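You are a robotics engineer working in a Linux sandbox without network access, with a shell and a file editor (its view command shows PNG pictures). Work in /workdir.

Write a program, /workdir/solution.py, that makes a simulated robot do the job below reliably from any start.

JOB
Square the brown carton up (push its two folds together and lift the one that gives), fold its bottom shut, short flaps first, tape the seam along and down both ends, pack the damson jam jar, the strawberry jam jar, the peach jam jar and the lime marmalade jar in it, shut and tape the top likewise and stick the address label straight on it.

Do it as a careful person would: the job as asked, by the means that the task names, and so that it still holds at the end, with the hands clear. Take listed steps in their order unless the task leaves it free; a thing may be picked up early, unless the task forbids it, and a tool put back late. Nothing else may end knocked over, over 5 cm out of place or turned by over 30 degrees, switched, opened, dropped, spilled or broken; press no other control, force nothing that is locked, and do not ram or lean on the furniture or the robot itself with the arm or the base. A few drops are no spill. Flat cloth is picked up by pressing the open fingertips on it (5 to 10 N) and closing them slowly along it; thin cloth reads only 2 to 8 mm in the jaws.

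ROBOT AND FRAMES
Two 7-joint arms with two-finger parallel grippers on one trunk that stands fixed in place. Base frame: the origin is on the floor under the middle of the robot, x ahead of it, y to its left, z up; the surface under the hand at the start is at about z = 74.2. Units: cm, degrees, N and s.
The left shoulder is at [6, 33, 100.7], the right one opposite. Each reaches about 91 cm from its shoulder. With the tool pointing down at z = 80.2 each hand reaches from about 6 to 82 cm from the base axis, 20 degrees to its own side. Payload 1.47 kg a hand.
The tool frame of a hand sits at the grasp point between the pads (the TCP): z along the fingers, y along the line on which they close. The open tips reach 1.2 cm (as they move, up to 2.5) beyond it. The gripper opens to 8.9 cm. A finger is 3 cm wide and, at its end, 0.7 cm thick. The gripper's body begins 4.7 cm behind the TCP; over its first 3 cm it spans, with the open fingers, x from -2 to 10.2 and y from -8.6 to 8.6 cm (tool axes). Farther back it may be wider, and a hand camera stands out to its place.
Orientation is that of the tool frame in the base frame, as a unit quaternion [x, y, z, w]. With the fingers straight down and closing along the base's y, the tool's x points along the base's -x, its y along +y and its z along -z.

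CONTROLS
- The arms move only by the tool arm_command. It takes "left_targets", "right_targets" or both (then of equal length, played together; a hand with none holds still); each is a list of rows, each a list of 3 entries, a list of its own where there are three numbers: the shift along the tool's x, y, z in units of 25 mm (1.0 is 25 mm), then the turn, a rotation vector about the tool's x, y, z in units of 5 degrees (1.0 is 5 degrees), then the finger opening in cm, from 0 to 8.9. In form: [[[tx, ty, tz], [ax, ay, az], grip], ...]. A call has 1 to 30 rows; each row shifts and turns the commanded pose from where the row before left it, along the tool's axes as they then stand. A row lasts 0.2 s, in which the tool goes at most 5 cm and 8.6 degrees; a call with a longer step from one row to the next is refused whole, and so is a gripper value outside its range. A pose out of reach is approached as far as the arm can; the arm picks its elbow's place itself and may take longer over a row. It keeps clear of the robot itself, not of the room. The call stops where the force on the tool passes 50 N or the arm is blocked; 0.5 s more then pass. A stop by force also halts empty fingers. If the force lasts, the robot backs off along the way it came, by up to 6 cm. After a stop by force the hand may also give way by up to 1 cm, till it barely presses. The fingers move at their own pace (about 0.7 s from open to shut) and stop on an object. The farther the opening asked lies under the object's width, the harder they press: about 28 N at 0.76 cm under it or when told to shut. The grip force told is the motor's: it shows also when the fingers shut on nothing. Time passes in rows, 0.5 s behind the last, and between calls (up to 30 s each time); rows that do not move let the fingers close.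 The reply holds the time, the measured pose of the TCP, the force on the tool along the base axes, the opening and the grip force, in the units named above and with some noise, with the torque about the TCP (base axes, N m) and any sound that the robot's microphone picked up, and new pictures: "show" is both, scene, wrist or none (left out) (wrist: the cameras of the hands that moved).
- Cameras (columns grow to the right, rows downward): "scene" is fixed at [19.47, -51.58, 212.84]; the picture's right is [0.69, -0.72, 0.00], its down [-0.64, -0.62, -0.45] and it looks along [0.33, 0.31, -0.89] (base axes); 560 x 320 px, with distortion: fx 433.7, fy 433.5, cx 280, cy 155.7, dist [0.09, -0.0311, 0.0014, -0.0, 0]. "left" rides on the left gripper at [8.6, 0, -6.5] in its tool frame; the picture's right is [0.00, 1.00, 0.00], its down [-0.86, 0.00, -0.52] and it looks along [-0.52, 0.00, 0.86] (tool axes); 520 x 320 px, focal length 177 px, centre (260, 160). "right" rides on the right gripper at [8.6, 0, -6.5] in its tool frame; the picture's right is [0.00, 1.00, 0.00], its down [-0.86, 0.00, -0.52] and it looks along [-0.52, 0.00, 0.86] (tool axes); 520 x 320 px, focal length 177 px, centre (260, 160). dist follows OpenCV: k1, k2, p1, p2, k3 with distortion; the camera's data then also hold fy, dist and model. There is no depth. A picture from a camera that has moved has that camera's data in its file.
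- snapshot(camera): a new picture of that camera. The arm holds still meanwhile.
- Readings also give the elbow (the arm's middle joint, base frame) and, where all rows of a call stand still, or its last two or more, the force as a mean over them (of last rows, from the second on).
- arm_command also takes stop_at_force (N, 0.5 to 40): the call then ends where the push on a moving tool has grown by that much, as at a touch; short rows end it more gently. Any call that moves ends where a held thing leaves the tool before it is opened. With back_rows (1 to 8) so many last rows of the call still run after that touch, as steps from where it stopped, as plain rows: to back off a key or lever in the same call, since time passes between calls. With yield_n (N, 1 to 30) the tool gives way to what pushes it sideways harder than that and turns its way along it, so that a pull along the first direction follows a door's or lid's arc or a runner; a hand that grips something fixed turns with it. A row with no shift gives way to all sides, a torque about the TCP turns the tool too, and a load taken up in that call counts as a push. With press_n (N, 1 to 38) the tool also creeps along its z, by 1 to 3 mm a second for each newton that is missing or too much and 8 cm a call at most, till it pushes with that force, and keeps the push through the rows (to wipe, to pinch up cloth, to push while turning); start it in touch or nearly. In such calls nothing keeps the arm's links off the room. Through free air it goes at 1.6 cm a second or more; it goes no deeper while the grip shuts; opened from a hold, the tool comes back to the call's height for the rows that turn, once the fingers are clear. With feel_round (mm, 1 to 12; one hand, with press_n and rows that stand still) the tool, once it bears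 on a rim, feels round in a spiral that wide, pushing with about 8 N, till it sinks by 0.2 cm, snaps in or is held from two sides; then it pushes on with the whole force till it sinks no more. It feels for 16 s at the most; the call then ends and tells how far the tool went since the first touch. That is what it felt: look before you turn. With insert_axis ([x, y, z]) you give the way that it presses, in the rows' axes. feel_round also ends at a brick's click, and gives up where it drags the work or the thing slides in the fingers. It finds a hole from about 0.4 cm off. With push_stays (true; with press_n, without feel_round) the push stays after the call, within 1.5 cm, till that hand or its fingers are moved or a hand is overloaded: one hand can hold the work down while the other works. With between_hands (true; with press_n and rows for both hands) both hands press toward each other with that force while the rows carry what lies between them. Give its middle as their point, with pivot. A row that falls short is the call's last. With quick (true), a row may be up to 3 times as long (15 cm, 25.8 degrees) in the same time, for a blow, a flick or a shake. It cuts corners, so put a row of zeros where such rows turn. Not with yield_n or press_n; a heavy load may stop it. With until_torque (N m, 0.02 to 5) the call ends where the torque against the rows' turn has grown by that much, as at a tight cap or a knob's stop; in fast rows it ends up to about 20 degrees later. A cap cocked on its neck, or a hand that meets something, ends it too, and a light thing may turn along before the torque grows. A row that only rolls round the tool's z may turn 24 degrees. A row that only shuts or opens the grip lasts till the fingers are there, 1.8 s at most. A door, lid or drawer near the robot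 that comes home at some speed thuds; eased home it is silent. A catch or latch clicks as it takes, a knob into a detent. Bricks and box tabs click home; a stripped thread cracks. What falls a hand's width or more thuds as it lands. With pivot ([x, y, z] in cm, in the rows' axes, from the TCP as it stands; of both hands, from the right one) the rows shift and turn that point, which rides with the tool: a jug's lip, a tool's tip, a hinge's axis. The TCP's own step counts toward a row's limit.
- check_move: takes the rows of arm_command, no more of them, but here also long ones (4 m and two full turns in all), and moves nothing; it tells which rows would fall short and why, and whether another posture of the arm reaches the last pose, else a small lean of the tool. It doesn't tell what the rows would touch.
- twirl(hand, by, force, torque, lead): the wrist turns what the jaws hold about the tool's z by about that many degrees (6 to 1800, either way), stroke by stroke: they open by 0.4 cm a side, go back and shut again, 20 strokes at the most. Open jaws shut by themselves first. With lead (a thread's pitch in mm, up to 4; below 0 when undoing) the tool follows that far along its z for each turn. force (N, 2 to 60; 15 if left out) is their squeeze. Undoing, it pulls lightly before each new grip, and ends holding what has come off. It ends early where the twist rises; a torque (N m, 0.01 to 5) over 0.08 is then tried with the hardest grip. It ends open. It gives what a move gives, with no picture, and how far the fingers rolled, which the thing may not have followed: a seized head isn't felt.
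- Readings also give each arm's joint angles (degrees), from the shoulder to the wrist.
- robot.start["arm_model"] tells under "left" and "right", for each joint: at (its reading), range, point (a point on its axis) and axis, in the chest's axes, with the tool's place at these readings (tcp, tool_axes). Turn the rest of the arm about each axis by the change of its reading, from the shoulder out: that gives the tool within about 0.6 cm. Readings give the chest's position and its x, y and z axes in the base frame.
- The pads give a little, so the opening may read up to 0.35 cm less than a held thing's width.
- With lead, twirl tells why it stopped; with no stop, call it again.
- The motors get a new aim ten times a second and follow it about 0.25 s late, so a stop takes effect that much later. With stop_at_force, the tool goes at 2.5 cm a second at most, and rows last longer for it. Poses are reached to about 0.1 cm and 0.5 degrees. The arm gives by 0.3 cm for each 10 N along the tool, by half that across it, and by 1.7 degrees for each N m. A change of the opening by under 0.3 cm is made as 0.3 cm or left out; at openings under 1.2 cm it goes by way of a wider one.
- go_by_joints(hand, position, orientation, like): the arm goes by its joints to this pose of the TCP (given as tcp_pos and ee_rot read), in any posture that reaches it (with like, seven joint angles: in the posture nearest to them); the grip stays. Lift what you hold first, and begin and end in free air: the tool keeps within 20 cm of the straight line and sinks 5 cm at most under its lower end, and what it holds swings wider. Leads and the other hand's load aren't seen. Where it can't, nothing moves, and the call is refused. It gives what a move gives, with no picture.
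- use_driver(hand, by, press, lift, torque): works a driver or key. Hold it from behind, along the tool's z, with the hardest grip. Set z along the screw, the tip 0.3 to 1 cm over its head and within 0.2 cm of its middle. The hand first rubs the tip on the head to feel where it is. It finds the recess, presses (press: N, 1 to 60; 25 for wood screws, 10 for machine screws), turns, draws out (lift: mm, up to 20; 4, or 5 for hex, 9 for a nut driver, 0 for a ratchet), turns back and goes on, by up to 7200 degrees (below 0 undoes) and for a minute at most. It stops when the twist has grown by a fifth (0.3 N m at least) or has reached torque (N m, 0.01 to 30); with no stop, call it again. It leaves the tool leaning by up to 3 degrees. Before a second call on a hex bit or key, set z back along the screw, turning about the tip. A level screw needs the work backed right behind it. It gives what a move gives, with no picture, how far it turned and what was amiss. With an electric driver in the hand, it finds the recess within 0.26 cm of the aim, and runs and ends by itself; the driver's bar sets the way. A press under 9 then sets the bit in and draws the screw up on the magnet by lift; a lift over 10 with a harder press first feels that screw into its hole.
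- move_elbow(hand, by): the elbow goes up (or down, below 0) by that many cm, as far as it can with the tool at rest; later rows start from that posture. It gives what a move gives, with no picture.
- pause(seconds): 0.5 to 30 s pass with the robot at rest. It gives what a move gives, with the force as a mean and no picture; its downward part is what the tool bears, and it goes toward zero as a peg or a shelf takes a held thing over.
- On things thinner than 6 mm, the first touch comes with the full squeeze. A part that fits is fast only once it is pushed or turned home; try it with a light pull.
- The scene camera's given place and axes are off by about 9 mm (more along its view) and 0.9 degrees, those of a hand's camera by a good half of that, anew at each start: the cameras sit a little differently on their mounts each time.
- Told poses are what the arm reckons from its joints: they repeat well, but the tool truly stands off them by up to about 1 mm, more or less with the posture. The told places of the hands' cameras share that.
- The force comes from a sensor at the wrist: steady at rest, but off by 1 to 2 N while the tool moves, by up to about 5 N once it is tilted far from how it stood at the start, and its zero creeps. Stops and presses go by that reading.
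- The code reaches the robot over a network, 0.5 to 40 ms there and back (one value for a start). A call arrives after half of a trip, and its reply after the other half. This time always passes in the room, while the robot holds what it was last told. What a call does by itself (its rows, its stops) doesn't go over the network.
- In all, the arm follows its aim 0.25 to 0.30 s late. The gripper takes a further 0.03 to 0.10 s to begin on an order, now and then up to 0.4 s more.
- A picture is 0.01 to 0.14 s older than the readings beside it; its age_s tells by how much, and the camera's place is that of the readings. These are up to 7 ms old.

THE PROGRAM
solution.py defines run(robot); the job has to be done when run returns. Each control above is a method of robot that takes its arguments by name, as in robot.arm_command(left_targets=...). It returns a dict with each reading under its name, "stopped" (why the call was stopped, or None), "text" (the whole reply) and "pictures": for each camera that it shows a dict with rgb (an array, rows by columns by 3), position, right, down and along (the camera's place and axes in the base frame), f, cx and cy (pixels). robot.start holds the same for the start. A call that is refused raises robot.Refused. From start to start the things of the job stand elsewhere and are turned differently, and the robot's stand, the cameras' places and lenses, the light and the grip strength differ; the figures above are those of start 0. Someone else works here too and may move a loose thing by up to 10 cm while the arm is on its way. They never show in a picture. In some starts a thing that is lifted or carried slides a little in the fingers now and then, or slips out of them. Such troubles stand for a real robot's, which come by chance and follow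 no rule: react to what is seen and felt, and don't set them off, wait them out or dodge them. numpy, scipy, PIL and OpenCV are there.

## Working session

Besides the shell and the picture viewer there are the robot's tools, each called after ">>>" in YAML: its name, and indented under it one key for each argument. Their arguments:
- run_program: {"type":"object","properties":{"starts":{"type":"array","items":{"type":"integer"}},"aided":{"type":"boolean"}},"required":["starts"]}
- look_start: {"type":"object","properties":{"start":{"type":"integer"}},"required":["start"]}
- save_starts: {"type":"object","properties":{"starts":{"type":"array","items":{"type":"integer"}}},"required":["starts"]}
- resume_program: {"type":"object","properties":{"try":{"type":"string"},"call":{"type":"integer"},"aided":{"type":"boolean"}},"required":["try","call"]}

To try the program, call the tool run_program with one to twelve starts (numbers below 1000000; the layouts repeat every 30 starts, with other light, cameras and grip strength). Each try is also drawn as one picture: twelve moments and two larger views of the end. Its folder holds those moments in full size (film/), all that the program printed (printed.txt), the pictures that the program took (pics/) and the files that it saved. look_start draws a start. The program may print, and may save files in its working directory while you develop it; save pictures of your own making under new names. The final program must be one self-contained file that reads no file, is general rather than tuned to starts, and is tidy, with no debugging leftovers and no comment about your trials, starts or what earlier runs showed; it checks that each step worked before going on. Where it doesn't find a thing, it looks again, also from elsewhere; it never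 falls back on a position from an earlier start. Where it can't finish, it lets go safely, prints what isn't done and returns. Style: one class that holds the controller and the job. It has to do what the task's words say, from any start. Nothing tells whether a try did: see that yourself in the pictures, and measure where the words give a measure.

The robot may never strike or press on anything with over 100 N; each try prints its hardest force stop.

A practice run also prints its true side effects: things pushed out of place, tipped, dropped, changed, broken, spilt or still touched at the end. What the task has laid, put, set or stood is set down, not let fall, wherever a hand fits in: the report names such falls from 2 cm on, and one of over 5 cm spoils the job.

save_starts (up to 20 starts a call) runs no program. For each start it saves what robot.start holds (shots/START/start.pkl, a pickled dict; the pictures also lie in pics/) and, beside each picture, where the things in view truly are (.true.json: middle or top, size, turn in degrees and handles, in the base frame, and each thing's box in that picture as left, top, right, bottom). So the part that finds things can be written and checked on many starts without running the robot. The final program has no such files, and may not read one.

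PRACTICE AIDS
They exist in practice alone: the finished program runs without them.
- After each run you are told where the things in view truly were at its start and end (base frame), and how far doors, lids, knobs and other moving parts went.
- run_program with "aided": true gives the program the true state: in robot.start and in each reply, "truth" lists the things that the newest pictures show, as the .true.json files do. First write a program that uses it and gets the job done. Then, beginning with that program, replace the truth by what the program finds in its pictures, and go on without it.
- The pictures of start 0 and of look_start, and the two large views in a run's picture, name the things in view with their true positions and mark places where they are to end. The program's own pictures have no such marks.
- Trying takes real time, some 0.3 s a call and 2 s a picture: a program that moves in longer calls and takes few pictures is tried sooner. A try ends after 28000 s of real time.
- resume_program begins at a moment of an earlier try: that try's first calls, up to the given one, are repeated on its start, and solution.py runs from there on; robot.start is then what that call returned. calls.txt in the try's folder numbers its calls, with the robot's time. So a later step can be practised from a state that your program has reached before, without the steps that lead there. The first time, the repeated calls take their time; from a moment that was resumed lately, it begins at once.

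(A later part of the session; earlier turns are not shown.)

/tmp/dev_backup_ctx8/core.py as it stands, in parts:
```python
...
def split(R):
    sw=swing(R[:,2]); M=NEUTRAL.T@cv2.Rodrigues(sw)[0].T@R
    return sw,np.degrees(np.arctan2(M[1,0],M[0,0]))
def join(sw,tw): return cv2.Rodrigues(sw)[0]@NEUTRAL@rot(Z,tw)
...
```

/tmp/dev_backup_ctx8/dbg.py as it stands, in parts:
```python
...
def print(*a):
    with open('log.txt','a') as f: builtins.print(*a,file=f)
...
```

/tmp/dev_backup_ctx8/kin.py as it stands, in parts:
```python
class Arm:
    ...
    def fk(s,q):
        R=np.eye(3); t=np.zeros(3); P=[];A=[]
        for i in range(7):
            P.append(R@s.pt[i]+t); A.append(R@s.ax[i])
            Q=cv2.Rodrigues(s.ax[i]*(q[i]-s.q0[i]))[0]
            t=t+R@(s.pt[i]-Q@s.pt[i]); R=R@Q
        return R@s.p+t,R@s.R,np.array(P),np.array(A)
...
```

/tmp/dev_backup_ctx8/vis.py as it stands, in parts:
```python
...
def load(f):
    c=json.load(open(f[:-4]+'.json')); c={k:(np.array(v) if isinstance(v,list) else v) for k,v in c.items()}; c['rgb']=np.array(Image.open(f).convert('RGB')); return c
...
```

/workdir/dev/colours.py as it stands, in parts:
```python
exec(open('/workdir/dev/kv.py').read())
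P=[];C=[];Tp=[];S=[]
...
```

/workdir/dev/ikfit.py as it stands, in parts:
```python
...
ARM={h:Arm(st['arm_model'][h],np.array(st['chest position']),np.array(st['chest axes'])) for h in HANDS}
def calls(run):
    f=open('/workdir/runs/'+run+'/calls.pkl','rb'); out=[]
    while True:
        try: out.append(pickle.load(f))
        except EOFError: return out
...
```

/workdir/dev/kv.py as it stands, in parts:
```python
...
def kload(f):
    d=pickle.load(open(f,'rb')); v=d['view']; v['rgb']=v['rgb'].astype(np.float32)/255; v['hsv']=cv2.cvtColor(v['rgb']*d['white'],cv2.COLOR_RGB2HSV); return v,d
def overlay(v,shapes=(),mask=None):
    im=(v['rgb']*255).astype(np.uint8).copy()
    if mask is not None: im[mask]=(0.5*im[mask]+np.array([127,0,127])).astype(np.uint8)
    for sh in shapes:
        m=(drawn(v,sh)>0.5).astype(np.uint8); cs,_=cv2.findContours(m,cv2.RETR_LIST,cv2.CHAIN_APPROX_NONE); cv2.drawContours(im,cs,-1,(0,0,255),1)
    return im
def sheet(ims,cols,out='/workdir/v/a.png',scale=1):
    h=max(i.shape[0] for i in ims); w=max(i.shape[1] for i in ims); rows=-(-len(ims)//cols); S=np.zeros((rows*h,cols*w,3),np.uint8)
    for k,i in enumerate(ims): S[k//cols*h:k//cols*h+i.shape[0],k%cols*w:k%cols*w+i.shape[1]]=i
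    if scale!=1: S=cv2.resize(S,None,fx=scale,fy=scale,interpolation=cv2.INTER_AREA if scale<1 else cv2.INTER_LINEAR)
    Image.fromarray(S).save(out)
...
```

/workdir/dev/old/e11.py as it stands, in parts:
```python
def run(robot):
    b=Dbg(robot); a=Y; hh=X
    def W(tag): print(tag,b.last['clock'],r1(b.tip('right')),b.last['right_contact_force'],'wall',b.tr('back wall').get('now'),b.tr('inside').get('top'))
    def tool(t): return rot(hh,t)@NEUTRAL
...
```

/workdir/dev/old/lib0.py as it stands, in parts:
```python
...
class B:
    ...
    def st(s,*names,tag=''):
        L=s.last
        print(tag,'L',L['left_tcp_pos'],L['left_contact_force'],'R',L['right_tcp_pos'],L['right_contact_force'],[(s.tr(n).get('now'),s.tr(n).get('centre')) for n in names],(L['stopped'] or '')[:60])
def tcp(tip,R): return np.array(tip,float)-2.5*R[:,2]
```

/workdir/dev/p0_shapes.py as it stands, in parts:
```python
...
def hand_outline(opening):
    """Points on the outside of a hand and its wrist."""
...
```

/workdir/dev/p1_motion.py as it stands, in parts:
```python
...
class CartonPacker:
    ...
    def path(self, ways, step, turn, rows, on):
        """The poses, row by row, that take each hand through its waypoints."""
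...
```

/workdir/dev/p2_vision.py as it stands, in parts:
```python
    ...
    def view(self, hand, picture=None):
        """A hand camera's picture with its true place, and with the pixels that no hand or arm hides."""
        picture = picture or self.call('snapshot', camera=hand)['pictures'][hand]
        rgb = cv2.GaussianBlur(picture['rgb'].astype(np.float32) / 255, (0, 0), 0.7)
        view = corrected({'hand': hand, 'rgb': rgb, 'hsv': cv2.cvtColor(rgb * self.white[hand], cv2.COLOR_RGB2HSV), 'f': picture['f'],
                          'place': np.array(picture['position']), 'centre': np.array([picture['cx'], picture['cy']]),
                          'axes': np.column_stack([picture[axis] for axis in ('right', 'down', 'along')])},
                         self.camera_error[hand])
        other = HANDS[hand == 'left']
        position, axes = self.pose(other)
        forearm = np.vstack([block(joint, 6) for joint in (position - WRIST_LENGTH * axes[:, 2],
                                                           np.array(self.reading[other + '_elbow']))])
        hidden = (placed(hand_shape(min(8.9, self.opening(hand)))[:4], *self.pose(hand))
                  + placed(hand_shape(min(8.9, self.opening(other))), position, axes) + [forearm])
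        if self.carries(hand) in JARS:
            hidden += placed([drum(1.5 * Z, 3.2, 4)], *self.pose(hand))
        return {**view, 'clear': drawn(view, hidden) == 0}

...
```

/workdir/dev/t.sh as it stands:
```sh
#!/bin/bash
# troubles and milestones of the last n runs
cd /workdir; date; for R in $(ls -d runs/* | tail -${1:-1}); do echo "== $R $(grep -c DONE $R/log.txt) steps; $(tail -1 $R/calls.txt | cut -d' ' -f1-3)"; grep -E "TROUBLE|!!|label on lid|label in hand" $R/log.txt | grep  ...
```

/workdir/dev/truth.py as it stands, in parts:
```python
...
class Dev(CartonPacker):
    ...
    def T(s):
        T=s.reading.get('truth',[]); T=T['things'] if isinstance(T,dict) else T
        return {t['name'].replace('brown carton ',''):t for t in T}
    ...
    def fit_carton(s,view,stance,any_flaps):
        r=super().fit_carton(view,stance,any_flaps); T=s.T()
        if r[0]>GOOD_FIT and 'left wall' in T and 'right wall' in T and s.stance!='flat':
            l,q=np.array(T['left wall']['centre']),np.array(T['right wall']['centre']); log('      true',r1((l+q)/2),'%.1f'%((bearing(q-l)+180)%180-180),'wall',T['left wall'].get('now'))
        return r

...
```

```bash
cd /workdir && dev/t.sh 8 260 | cut -c1-260 | grep -v "^$" | awk '/^==/{n=0} {if(n++<7)print}'
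```

```text
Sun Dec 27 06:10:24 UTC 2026
== runs/066_start62 4 steps; 228 401.5 s
  !! 163  ["right hand out of reach, approached as far as the arm can: row 1 (row 1: the arm would meet the robot's body; short by 0.5 cm and 0.0 degrees)"] [[57, 40, -30, 89, 106, 43, -35], [-12, -50, 62, 169, 0, -14, 167]]
163 TROUBLE a hand could not reach its place
  !! 188  ['right hand out of reach, approached as far as the arm can: row 4 (row 4: the arm is stretched; short by 1.0 cm and 5.0 degrees)'] [[-6, -19, 21, 114, 5, 75, 31], [-9, 51, 3, 23, 3, 88, -21]]
188 TROUBLE a hand could not reach its place
  !! 199  ['right hand out of reach, approached as far as the arm can: row 4 (row 4: the arm is stretched; short by 0.9 cm and 4.0 degrees)'] [[-6, -19, 21, 114, 6, 75, 30], [-9, 53, 3, 20, 3, 89, -20]]
199 TROUBLE a hand could not reach its place
== runs/066_start63 9 steps; 369 675.0 s
85 TROUBLE the carton is not to be seen as it should stand
  !! 185 go_by_joints the robot refused a move (it found no way there; nothing moved)
  !! 187 go_by_joints the robot refused a move (it found no way there; nothing moved)
333 TROUBLE neither hand reaches the lime marmalade jar
342 TROUBLE neither hand reaches the lime marmalade jar
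351 TROUBLE neither hand reaches the lime marmalade jar
== runs/066_start64 8 steps; 389 703.5 s
87 TROUBLE the carton is not to be seen as it should stand
  !! 226 go_by_joints the robot refused a move (it found no way there; nothing moved)
  !! 228 go_by_joints the robot refused a move (it found no way there; nothing moved)
  !! 230 go_by_joints the robot refused a move (it found no way there; nothing moved)
  !! 231  ['right hand out of reach, approached as far as the arm can: row 2 (row 2: the arm is stretched; short by 2.1 cm and 1.0 degrees)'] [[24, 12, 50, 116, 80, -69, -42], [-10, 49, 5, 23, 18, 101, -40]]
231 TROUBLE a hand could not reach its place
== runs/066_start65 3 steps; 193 338.8 s
97 TROUBLE the carton is not to be seen as it should stand
190 TROUBLE the roller does not bear on the carton
  !! 191  ['left hand out of reach, approached as far as the arm can: row 2 (row 2: the arm is stretched; short by 1.1 cm and 0.0 degrees)'] [[15, 81, 105, 28, 112, -52, -140], [-5, -26, 71, 161, 66, -31, 105]]
191 TROUBLE a hand could not reach its place
  !! 192  ['left hand out of reach, approached as far as the arm can: row 1 (row 1: the arm is stretched; short by 2.1 cm and 0.0 degrees)'] [[17, 80, 107, 25, 110, -54, -140], [-5, -26, 71, 161, 66, -31, 105]]
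192 TROUBLE a hand could not reach its place
== runs/066_start67 3 steps; 216 386.6 s
  !! 163  ["right hand out of reach, approached as far as the arm can: row 2 (row 2: the arm would meet the robot's body; short by 0.3 cm and 0.0 degrees)"] [[-1, 72, 77, 59, 134, -29, -130], [-11, -47, 63, 169, 6, -16, 160]]
163 TROUBLE a hand could not reach its place
181 TROUBLE the carton is not to be seen as it should stand
195 TROUBLE the carton is not to be seen as it should stand
209 TROUBLE the carton is not to be seen as it should stand
Stopped because the carton is not to be seen as it should stand. Not done: shutting and taping its bottom, turning it over, opening it wide, packing the damson jam jar, packing the strawberry jam jar, packing the peach jam jar, packing the lime marma
== runs/066_start68 8 steps; 318 580.4 s
284 TROUBLE neither hand reaches the peach jam jar
293 TROUBLE neither hand reaches the peach jam jar
302 TROUBLE neither hand reaches the peach jam jar
311 TROUBLE neither hand reaches the peach jam jar
Stopped because neither hand reaches the peach jam jar. Not done: packing the peach jam jar, packing the lime marmalade jar, shutting and taping its top, sticking the label on.
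== runs/066_start72 7 steps; 312 546.9 s
  !! 174 go_by_joints the robot refused a move (it found no way there; nothing moved)
  !! 176 go_by_joints the robot refused a move (it found no way there; nothing moved)
280 TROUBLE neither hand reaches the strawberry jam jar
289 TROUBLE neither hand reaches the strawberry jam jar
298 TROUBLE neither hand reaches the strawberry jam jar
307 TROUBLE neither hand reaches the strawberry jam jar
== runs/066_start88 4 steps; 335 597.5 s
  !! 125 go_by_joints the robot refused a move (it found no way there; nothing moved)
  !! 189 go_by_joints the robot refused a move (it found no way there; nothing moved)
  !! 191 go_by_joints the robot refused a move (it found no way there; nothing moved)
  !! 194 go_by_joints the robot refused a move (it found no way there; nothing moved)
  !! 197 stopped in row 3 (right hand): the held thing left the tool [] [[-7, -29, 1, 119, 0, 90, -6], [-48, 34, 17, 89, 11, 35, -45]]
197 TROUBLE the tape gun slipped out of the fingers
```

```bash
cd /workdir && sed -n '/^163 TROUBLE/,/^189/p' runs/066_start62/log.txt | cut -c1-200 | head -20; python3 - <<'E'
exec(open('/workdir/dev/ikfit.py').read().split("if __name__")[0])
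for run,a,b in (('066_start62',184,189),('066_start64',222,232)):
  for c in calls(run):
    if a<=c['n']<=b:
        k=c['kw']; r=c['after']; h='right'
        print(c['n'],c['name'],[kk for kk in k if 'targets' in kk],len(k.get('right_targets',[])),np.round(r.get('right_tcp_pos')),Rotation.from_quat(r['right_ee_rot']).as_matrix()[:,2].round(2),np.round(r['right_joint angles']))
E
```

```text
163 TROUBLE a hand could not reach its place L[-0.1,6.0,5.6] F[0.4,-0.3,19.6] w0.0 [57,40,-30,89,106,43,-35] R[-23.5,1.2,12.8] F[-5.1,0.1,-4.1] w2.2 [-12,-50,62,169,0,-14,167] roller[-11.4,0.0,-5.5]
170 gun down L[-54.0,31.4,24.9] F[-1.0,0.2,0.2] w8.9 [-8,-29,2,119,0,90,-6] R[24.4,-23.7,-10.4] F[0.9,0.8,-0.4] w2.2 [-74,49,50,123,13,-9,-68] snap
175 carton fit on flaps [ 80.8  -45.84 -55.66  21.14  90.    90.    90.  ] 0.88
175 carton fit on flaps [  71.01  -29.61  -52.87  -18.95 -148.4    37.6     1.23] 0.31
175 carton fit on flaps [ 66.83 -32.01 -44.92  55.22 -10.37  45.   -44.37] 0.49
177 carton fit on flaps [ 83.37 -41.48  -5.35  -2.42  90.    90.    90.  ] 0.9
177 carton fit on flaps [ 80.36 -42.58 -45.13 -32.61  94.46 -87.42  97.79] 0.71
177 carton fit on flaps [ 80.89 -42.51 -53.09 -26.97  79.39 -99.8   88.27] 0.7
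      true [83.4,-41.3,85.7] -6.8 wall 89.0
179 carton fit on flaps [ 83.5  -41.4   -4.7   -0.86  90.    90.    90.  ] 0.9
      true [83.4,-41.3,85.7] -6.8 wall 89.0
179 tape [0.44 0.43 0.43 0.43 0.44 0.44 0.45]
182 tape [0.56 0.4  0.4 ]
185 tape [0.44 0.48 0.49]
185 DONE shutting and taping its bottom L[-51.7,73.4,25.0] F[-0.6,0.2,0.1] w8.9 [-8,-29,2,118,1,90,-6] R[-37.8,2.3,26.9] F[-0.1,0.3,-0.5] w8.9 [-5,-13,1,102,0,91,-4]
187 carton fit on flaps [ 83.48 -41.42  -4.64  -0.84  90.    90.    90.  ] 0.9
      true [83.4,-41.3,85.7] -6.8 wall 89.0
  !! 188  ['right hand out of reach, approached as far as the arm can: row 4 (row 4: the arm is stretched; short by 1.0 cm and 5.0 degrees)'] [[-6, -19, 21, 114, 5, 75, 31], [-9, 51, 3, 23, 3, 88, -21
188 TROUBLE a hand could not reach its place L[-42.1,58.0,22.2] F[-0.5,0.3,0.1] w0.0 [-6,-19,21,114,5,75,31] R[-5.6,-0.5,22.4] F[0.2,0.3,-0.5] w0.0 [-9,51,3,23,3,88,-21]
196 carton fit on flaps [ 83.51 -41.44  -4.61  -0.89  90.    90.    90.  ] 0.9AttributeError: 'NoneType' object has no attribute 'rint'

The above exception was the direct cause of the following exception:

Traceback (most recent call last):
  File "<stdin>", line 6, in <module>
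TypeError: loop of ufunc does not support argument 0 of type NoneType which has no callable rint method
```

```bash
cd /workdir && ls runs/066_start88 | tr '\n' ' ' | cut -c1-1500; echo; grep -nE "TROUBLE|true|!!|DONE|clamped|down " runs/066_start88/log.txt | sed -n '/DONE shutting/,$p' | cut -c1-220 | head -30
```

```text
calls.pkl calls.txt film film.png k000_left.pkl k000_right.pkl k004_right.pkl k007_left.pkl k008_right.pkl k011_left.pkl k012_right.pkl k015_left.pkl k016_right.pkl k019_right.pkl k021_right.pkl k027_right.pkl k033_right.pkl k039_right.pkl k057_right.pkl k072_right.pkl k079_right.pkl k087_right.pkl k113_right.pkl k116_right.pkl k119_right.pkl k124_right.pkl k129_right.pkl k222_right.pkl k224_right.pkl k226_right.pkl k229_left.pkl k232_right.pkl k255_right.pkl k270_right.pkl k281_right.pkl k283_right.pkl k298_right.pkl k300_right.pkl k302_right.pkl k304_right.pkl k312_right.pkl k314_right.pkl k316_right.pkl k318_right.pkl k326_right.pkl k328_right.pkl k330_right.pkl k332_right.pkl log.txt pics printed.txt solution.py states.pkl 

142:230 DONE shutting and taping its bottom L[-66.0,25.7,24.9] F[0.6,0.0,-0.2] w8.9 [-7,-29,1,119,0,90,-6] R[-8.2,-17.9,26.9] F[-0.3,-1.6,-0.4] w8.9 [-7,-13,2,102,0,90,-4]
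144:      true [64.7,-29.8,85.8] -46.6 wall 88.8
149:      true [63.9,-30.0,85.8] -70.8 wall 88.8
150:260 clamped L[-10.3,0.8,-0.2] F[-10.3,-0.8,1.4] w0.0 [18,75,55,91,14,-64,-43] R[10.8,0.3,-0.2] F[9.7,-0.7,0.2] w0.0 [-60,59,42,86,43,67,-109]
152:263 down L[-10.6,-0.1,-0.6] F[-11.8,0.0,2.0] w0.0 [23,69,12,46,46,62,14] R[10.5,-0.1,-0.6] F[10.4,-1.5,5.3] w0.0 [-34,64,20,52,22,98,-14]
162:      true [63.0,-30.0,81.5] -88.6 wall 88.8
163:  !! 273 stopped in row 8 (left hand): the force on the tool passed its limit at 58 N (the readings are from after the  [] [[-7, 80, 69, 109, -6, -50, -52], [-99, 84, 75, 118, -3, 34, -82]]
164:273 TROUBLE hard stop L[-13.0,-1.6,8.2] F[-0.1,-1.5,4.8] w0.0 [-7,80,69,109,-6,-50,-52] R[13.1,-2.1,4.1] F[0.4,-0.3,-1.7] w0.0 [-99,84,75,118,-3,34,-82]
166:      true [66.7,-25.1,81.5] -89.4 wall 88.9
168:288 clamped L[-10.4,-1.6,1.3] F[-10.2,-1.5,0.9] w0.0 [-12,90,70,103,-7,-40,-60] R[10.8,-1.9,1.4] F[9.9,-1.1,1.1] w0.0 [-90,88,73,122,-3,17,-83]
170:291 down L[-10.5,1.4,1.8] F[-11.3,-1.1,1.2] w0.0 [21,78,24,33,31,64,20] R[10.5,1.4,1.9] F[11.0,1.0,3.5] w0.0 [-39,76,44,40,1,101,-3]
196:304 TROUBLE the carton is not to be seen as it should stand L[-66.0,-25.2,30.4] F[0.1,0.2,0.1] w0.0 [-8,-29,2,119,1,90,-6] R[8.0,-7.0,39.2] F[1.6,-0.7,-0.2] w8.9 [-3,-4,-8,89,14,80,-11]
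221:318 TROUBLE the carton is not to be seen as it should stand L[-66.0,-25.2,31.5] F[0.1,0.2,0.0] w8.8 [-8,-29,2,119,1,90,-6] R[7.9,-7.0,39.3] F[1.3,-0.5,0.5] w8.9 [-3,-4,-8,90,13,80,-10]
246:332 TROUBLE the carton is not to be seen as it should stand L[-66.0,-25.2,31.5] F[0.0,0.2,0.0] w8.8 [-8,-29,2,119,1,90,-6] R[7.9,-6.9,39.3] F[1.2,-0.1,-0.1] w8.9 [-4,-4,-8,90,13,79,-11]
```

```bash
cd /workdir && python3 - <<'E'
exec(open('/workdir/dev/kv.py').read())
ims=[]
for n in (255,270,281,283,298):
    v,d=kload('runs/066_start88/k%03d_right.pkl'%n); ims.append(overlay(v)); T=d['truth']
    print(n,{k:(np.round(t['centre'],1).tolist(),t.get('now')) for k,t in T.items() if 'jar' in k or 'top' in k or 'left wall' in k})
sheet(ims[1:],2)
exec(open('/workdir/dev/ikfit.py').read().split("if __name__")[0])
for c in calls('066_start88'):
    if 270<=c['n']<=274 and c['name']!='snapshot':
        r=c['after']; print(c['n'],c['name'],np.round(r['left_tcp_pos'],1),r['left_contact_force'],np.round(r['right_tcp_pos'],1),r['right_contact_force'],r['text'][:330].replace('\n',' | '))
E
```

```text
255 {'damson jam jar': ([59.6, -5.8, 77.1], None), 'strawberry jam jar': ([58.4, 11.2, 77.1], None), 'peach jam jar': ([68.8, 10.1, 77.1], None), 'lime marmalade jar': ([67.8, -8.7, 77.1], None), 'left wall': ([60.5, -20.4, 85.8], 88.8), 'front top flap': ([57.0, -32.3, 77.7], 0.0), 'left top flap': ([60.5, -20.4, 78.1], 0.0)}
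270 {'damson jam jar': ([59.6, -5.8, 77.1], None), 'strawberry jam jar': ([58.4, 11.2, 77.1], None), 'peach jam jar': ([68.8, 10.1, 77.1], None), 'lime marmalade jar': ([67.8, -8.7, 77.1], None), 'front top flap': ([54.9, -30.1, 88.7], 0.0), 'left top flap': ([55.0, -20.0, 81.5], 0.0), 'right top flap': ([55.6, -40.4, 81.6], -0.0), 'left wall': ([62.8, -19.8, 81.5], 88.8), 'back top flap': ([54.9, -30.3, 74.4], 0.5)}
281 {'damson jam jar': ([59.6, -5.8, 77.1], None), 'strawberry jam jar': ([58.4, 11.2, 77.1], None), 'peach jam jar': ([68.8, 10.1, 77.1], None), 'lime marmalade jar': ([67.8, -8.7, 77.1], None), 'front top flap': ([58.8, -25.1, 87.5], 20.2), 'right top flap': ([59.0, -35.4, 81.6], -0.0), 'left top flap': ([58.8, -15.1, 81.5], 0.8), 'back top flap': ([58.5, -25.3, 74.4], 1.2), 'left wall': ([66.6, -14.9, 81.5], 88.9)}
283 {'damson jam jar': ([59.6, -5.8, 77.1], None), 'strawberry jam jar': ([58.4, 11.2, 77.1], None), 'peach jam jar': ([68.8, 10.1, 77.1], None), 'lime marmalade jar': ([67.8, -8.7, 77.1], None), 'front top flap': ([58.8, -25.1, 87.5], 20.2), 'left top flap': ([58.8, -15.1, 81.5], 0.8), 'right top flap': ([59.0, -35.4, 81.6], -0.0), 'back top flap': ([58.5, -25.3, 74.4], 1.2), 'left wall': ([66.6, -14.9, 81.5], 88.9)}
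298 {'damson jam jar': ([59.8, -6.0, 77.1], None), 'strawberry jam jar': ([58.4, 11.2, 77.1], None), 'peach jam jar': ([68.8, 10.1, 77.1], None), 'lime marmalade jar': ([67.8, -8.7, 77.1], None), 'back top flap': ([55.8, -30.3, 87.1], 1.2), 'left top flap': ([62.7, -19.9, 86.7], 0.8), 'front top flap': ([68.9, -29.8, 86.9], 20.1), 'right top flap': ([63.1, -40.2, 86.7], -0.0), 'left wall': ([62.7, -19.8, 78.9], 88.9)}
271 go_by_joints [ 58.9  -9.  111.4] [-0.7, -0.5, -0.5] [ 48.9 -29.7  97.7] [-0.5, -0.8, 0.9] clock: 472.5 | left_tcp_pos: [58.9, -9.03, 111.38] | left_ee_rot: [0.746, -0.232, 0.525, 0.339] | left_contact_force: [-0.7, -0.5, -0.5] | left_torque: [-0.06, -0.07, 0.12] | left_gripper_width: 0.0 | left_finger_force: 20.9 | left_joint angles: [-27.5, 42.6, 86.5, 118.0, 29.1, -30.1, -51.2] | left_elbow: [26.19, 37.61, 122.1] | right_tcp_pos: [4
272 go_by_joints [ 58.9  -9.1 111.4] [-1.1, -0.2, -0.5] [ 60.2 -50.4 111.4] [-1.2, -1.0, 0.3] clock: 476.5 | left_tcp_pos: [58.88, -9.09, 111.36] | left_ee_rot: [0.745, -0.231, 0.526, 0.338] | left_contact_force: [-1.1, -0.2, -0.5] | left_torque: [-0.07, -0.07, 0.14] | left_gripper_width: 0.0 | left_finger_force: 19.7 | left_joint angles: [-27.3, 42.6, 86.4, 117.9, 29.0, -30.2, -51.2] | left_elbow: [26.21, 37.6, 121.99] | right_tcp_pos: [
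273 arm_command [ 59.4 -14.8  90.2] [-1.5, 0.1, 4.8] [ 59.9 -44.8  86.2] [-0.3, -0.4, -1.7] clock: 478.8 | left_tcp_pos: [59.37, -14.8, 90.15] | left_ee_rot: [0.719, -0.225, 0.557, 0.349] | left_contact_force: [-1.5, 0.1, 4.8] | left_torque: [-0.15, -0.15, 0.11] | left_gripper_width: 0.0 | left_finger_force: 0.0 | left_joint angles: [-7.8, 80.9, 69.1, 109.7, -6.9, -50.5, -52.3] | left_elbow: [35.6, 32.08, 103.51] | right_tcp_pos: [59.9,
274 arm_command [ 59.6 -14.8 101.8] [-1.1, -0.2, -0.6] [ 59.9 -44.9  86.4] [-0.8, -0.9, 0.1] clock: 480.1 | left_tcp_pos: [59.57, -14.82, 101.76] | left_ee_rot: [0.725, -0.227, 0.551, 0.347] | left_contact_force: [-1.1, -0.2, -0.6] | left_torque: [-0.09, -0.08, 0.14] | left_gripper_width: 0.0 | left_finger_force: 0.1 | left_joint angles: [-10.3, 63.0, 75.7, 111.9, 11.4, -44.6, -52.7] | left_elbow: [33.21, 32.79, 112.81] | right_tcp_pos: 
```

View /workdir/v/a.png

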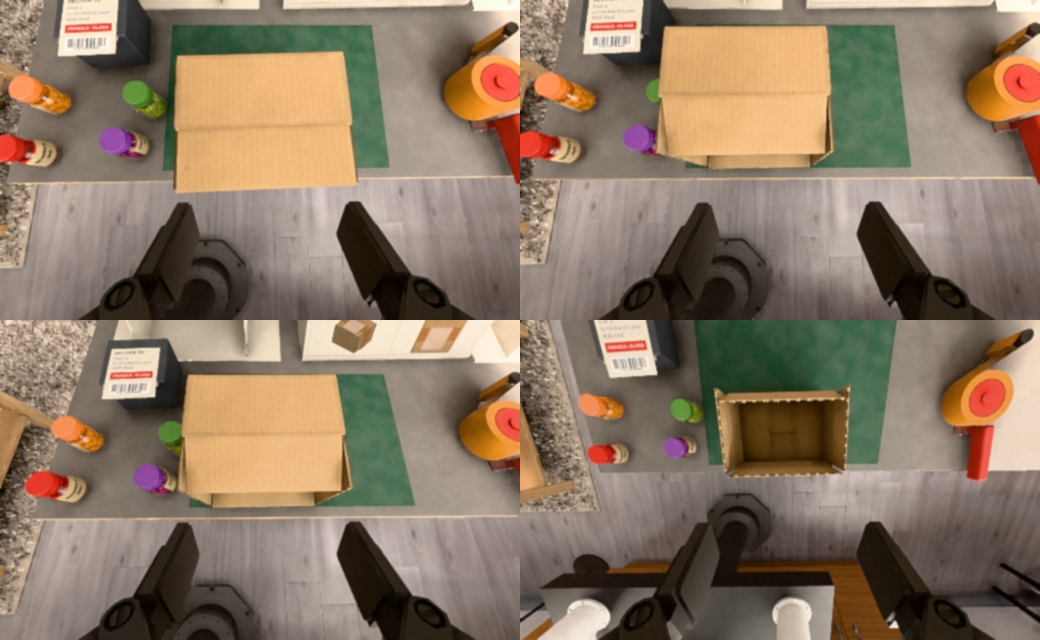

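```bash
cd /workdir && cat > dev/jumps.py <<'E'
import glob,pickle,sys,numpy as np,os
np.set_printoptions(precision=1,suppress=True)
for run in sorted(glob.glob('/workdir/runs/*'))[-int(sys.argv[1]):]:
    if not os.path.exists(run+'/states.pkl'): continue
    S={}
    with open(run+'/states.pkl','rb') as f:
        while True:
            try: n,s=pickle.load(f); S[n]=s
            except Exception: break
    last={}; out=[]
    for k in sorted(glob.glob(run+'/k*.pkl')):
        d=pickle.load(open(k,'rb')); n=int(os.path.basename(k)[1:4]); T=d['truth']
        if n==0: continue
        P={a:np.array(t['centre']) for a,t in T.items() if ' jar' in a or a in('tape gun',)}
        if 'left wall' in T and 'right wall' in T:
            c=(np.array(T['left wall']['centre'])+T['right wall']['centre'])/2; e=np.linalg.norm((c-d['box'][0])[:2])
            if e>3.5 and n>20 and 'carton' not in last.get('seen',[]) : out.append(f"carton@{n} {d['box'][2]} {(c-d['box'][0])[:2]}")
        for a,p in P.items():
            if a in last:
                m,q=last[a]; held=any((S.get(i,{}).get('held') or (0,0))[1]==a for i in range(m,n+1))
                if not held and np.linalg.norm(p-q)>2.5 and p[2]<78 and abs(p[2]-q[2])<0.15: out.append(f"{a.split()[0]}@{m}-{n} {(p-q)[:2]}")
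            last[a]=n,p
    print(os.path.basename(run),max(S),'; '.join(out)[:230])
E
python3 dev/jumps.py 34
```

```text
050_start0 155 
051_start0 169 
052_start0 173 
053_start0 107 
054_start0 323 carton@248 upright [3.4 4.1]
055_start0 242 
056_start0 251 
057_start0 356 
058_start0 422 
059_start0 397 
060_start0 406 
061_start28 51 
062_start28 78 
063_start61 98 
063_start66 514 
063_start72 228 
063_start80 200 
064_start72 48 
065_start61 513 
065_start66 559 damson@253-264 [ 2.5 -8.2]
065_start72 198 
065_start73 592 
065_start75 530 
065_start79 598 strawberry@292-303 [7.1 6. ]; carton@592 upright [-3.5  4.3]
065_start80 586 strawberry@293-304 [-0.7  8.6]
065_start88 144 carton@118 on flaps [-1.2  6.9]; carton@120 on flaps [-1.2  6.9]; carton@132 on flaps [-1.2  6.9]; carton@134 on flaps [-1.2  6.9]
066_start62 227 carton@177 on flaps [2.6 4.5]
066_start63 370 
066_start64 391 carton@224 on flaps [3.4 1.4]; peach@341-351 [3.8 3.9]
066_start65 192 
066_start67 215 
066_start68 317 
066_start72 313 
066_start88 338 carton@281 lying [3.7 4.6]
```

```bash
cd /workdir && python3 - <<'E'
exec(open('/workdir/dev/ikfit.py').read().split("if __name__")[0])
for c in calls('066_start88'):
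    if c['n'] in (271,272):
        h=c['kw']['hand']; q0=np.radians(c['before'][h][0]); q1=np.radians(c['after'][h+'_joint angles']); print(h,np.degrees(q0),np.degrees(q1))
        for f in np.linspace(0,1,9):
            p,R,P,_=ARM[h].fk(q0+f*(q1-q0)); pts=p+hand_outline(8.9 if h=='right' else 0)@R.T
            be=abs(pts-[59.5,-30,81.5])-[8.3,10.4,7.4]; print('  ',p,'gap %.1f'%np.linalg.norm(np.maximum(be,0),axis=1).min(),'elbow',P[3],'wrist',P[5])
E
sed -n '/^24[0-9] /p' runs/054_start0/log.txt | cut -c1-200 | head
```

```text
left [ -7.5 -29.2   1.5 119.2   0.8  89.9  -6.4] [-27.5  42.6  86.5 118.   29.1 -30.1 -51.2]
   [ 38.1  36.  111.9] gap 58.5 elbow [ -3.6  31.6 128.8] wrist [ 30.5  35.2 136.6]
   [ 46.1  29.8 108.3] gap 50.0 elbow [  1.  31. 130.] wrist [ 36.   30.  132.1]
   [ 52.1  22.3 104.3] gap 41.0 elbow [  5.5  30.8 130.4] wrist [ 40.   25.1 126.9]
   [ 55.9  13.9 100.7] gap 32.8 elbow [  9.9  31.  130.2] wrist [ 42.2  20.5 121.6]
   [57.8  5.6 98.7] gap 24.4 elbow [ 13.9  31.7 129.4] wrist [ 42.9  16.2 117. ]
   [58.2 -1.8 98.9] gap 17.8 elbow [ 17.7  32.7 128.1] wrist [ 42.4  12.3 113.7]
   [ 58.1  -7.2 101.5] gap 14.8 elbow [ 21.   34.  126.4] wrist [ 41.    9.1 112. ]
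   [ 58.2  -9.8 106. ] gap 16.8 elbow [ 23.8  35.7 124.4] wrist [ 39.3   6.6 112.1]
   [ 58.9  -9.1 111.4] gap 22.3 elbow [ 26.2  37.6 122.1] wrist [ 37.6   5.4 113.9]
right [ -4.6 -28.6  10.5 160.2  -0.4   8.2   6.9] [-102.9   68.8   97.   105.     5.    51.1  -62.7]
   [ 48.9 -29.8  97.8] gap 7.4 elbow [ -3.4 -31.3 128.9] wrist [ 27.3 -30.3 111.8]
   [ 50.4 -31.1  92.1] gap 2.1 elbow [  3.1 -30.1 130.2] wrist [ 31.9 -30.4 110.1]
   [ 51.2 -31.3  86.6] gap 0.0 elbow [  9.4 -31.7 130.3] wrist [ 36.2 -31.2 107.7]
   [ 51.9 -30.3  82.8] gap 0.0 elbow [ 14.3 -35.5 129.2] wrist [ 40.1 -32.8 105.5]
   [ 53.5 -28.7  81.7] gap 0.0 elbow [ 17.1 -41.  127.2] wrist [ 43.4 -35.3 104.5]
   [ 56.4 -28.3  84.4] gap 0.0 elbow [ 17.5 -47.1 124.3] wrist [ 46.  -39.3 105.3]
   [ 60.  -31.   90.9] gap 0.0 elbow [ 15.3 -53.  120.7] wrist [ 47.2 -45.7 107.8]
   [ 62.2 -38.4 100.5] gap 7.7 elbow [ 11.  -57.7 116.5] wrist [ 45.6 -54.7 111.5]
   [ 60.2 -50.5 111.5] gap 23.0 elbow [  5.  -60.6 111.9] wrist [ 39.6 -65.6 115.4]
240 splay ready L[0.0,4.1,9.6] F[0.2,0.1,0.1] w0.0 [28,35,12,96,-31,10,115] R[-0.0,-4.4,9.6] F[-0.1,-0.2,-0.2] w0.0 [-26,11,37,117,-2,48,140]
241 splayed L[0.0,12.0,8.3] F[-4.3,0.8,14.8] w0.0 [16,38,19,95,-30,9,107] R[-0.1,-11.9,6.8] F[-0.2,0.1,0.4] w0.0 [-31,2,34,130,7,42,126]
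248 carton fit [ 63.2  -15.29 -37.02   2.23 -19.01] 0.96
```

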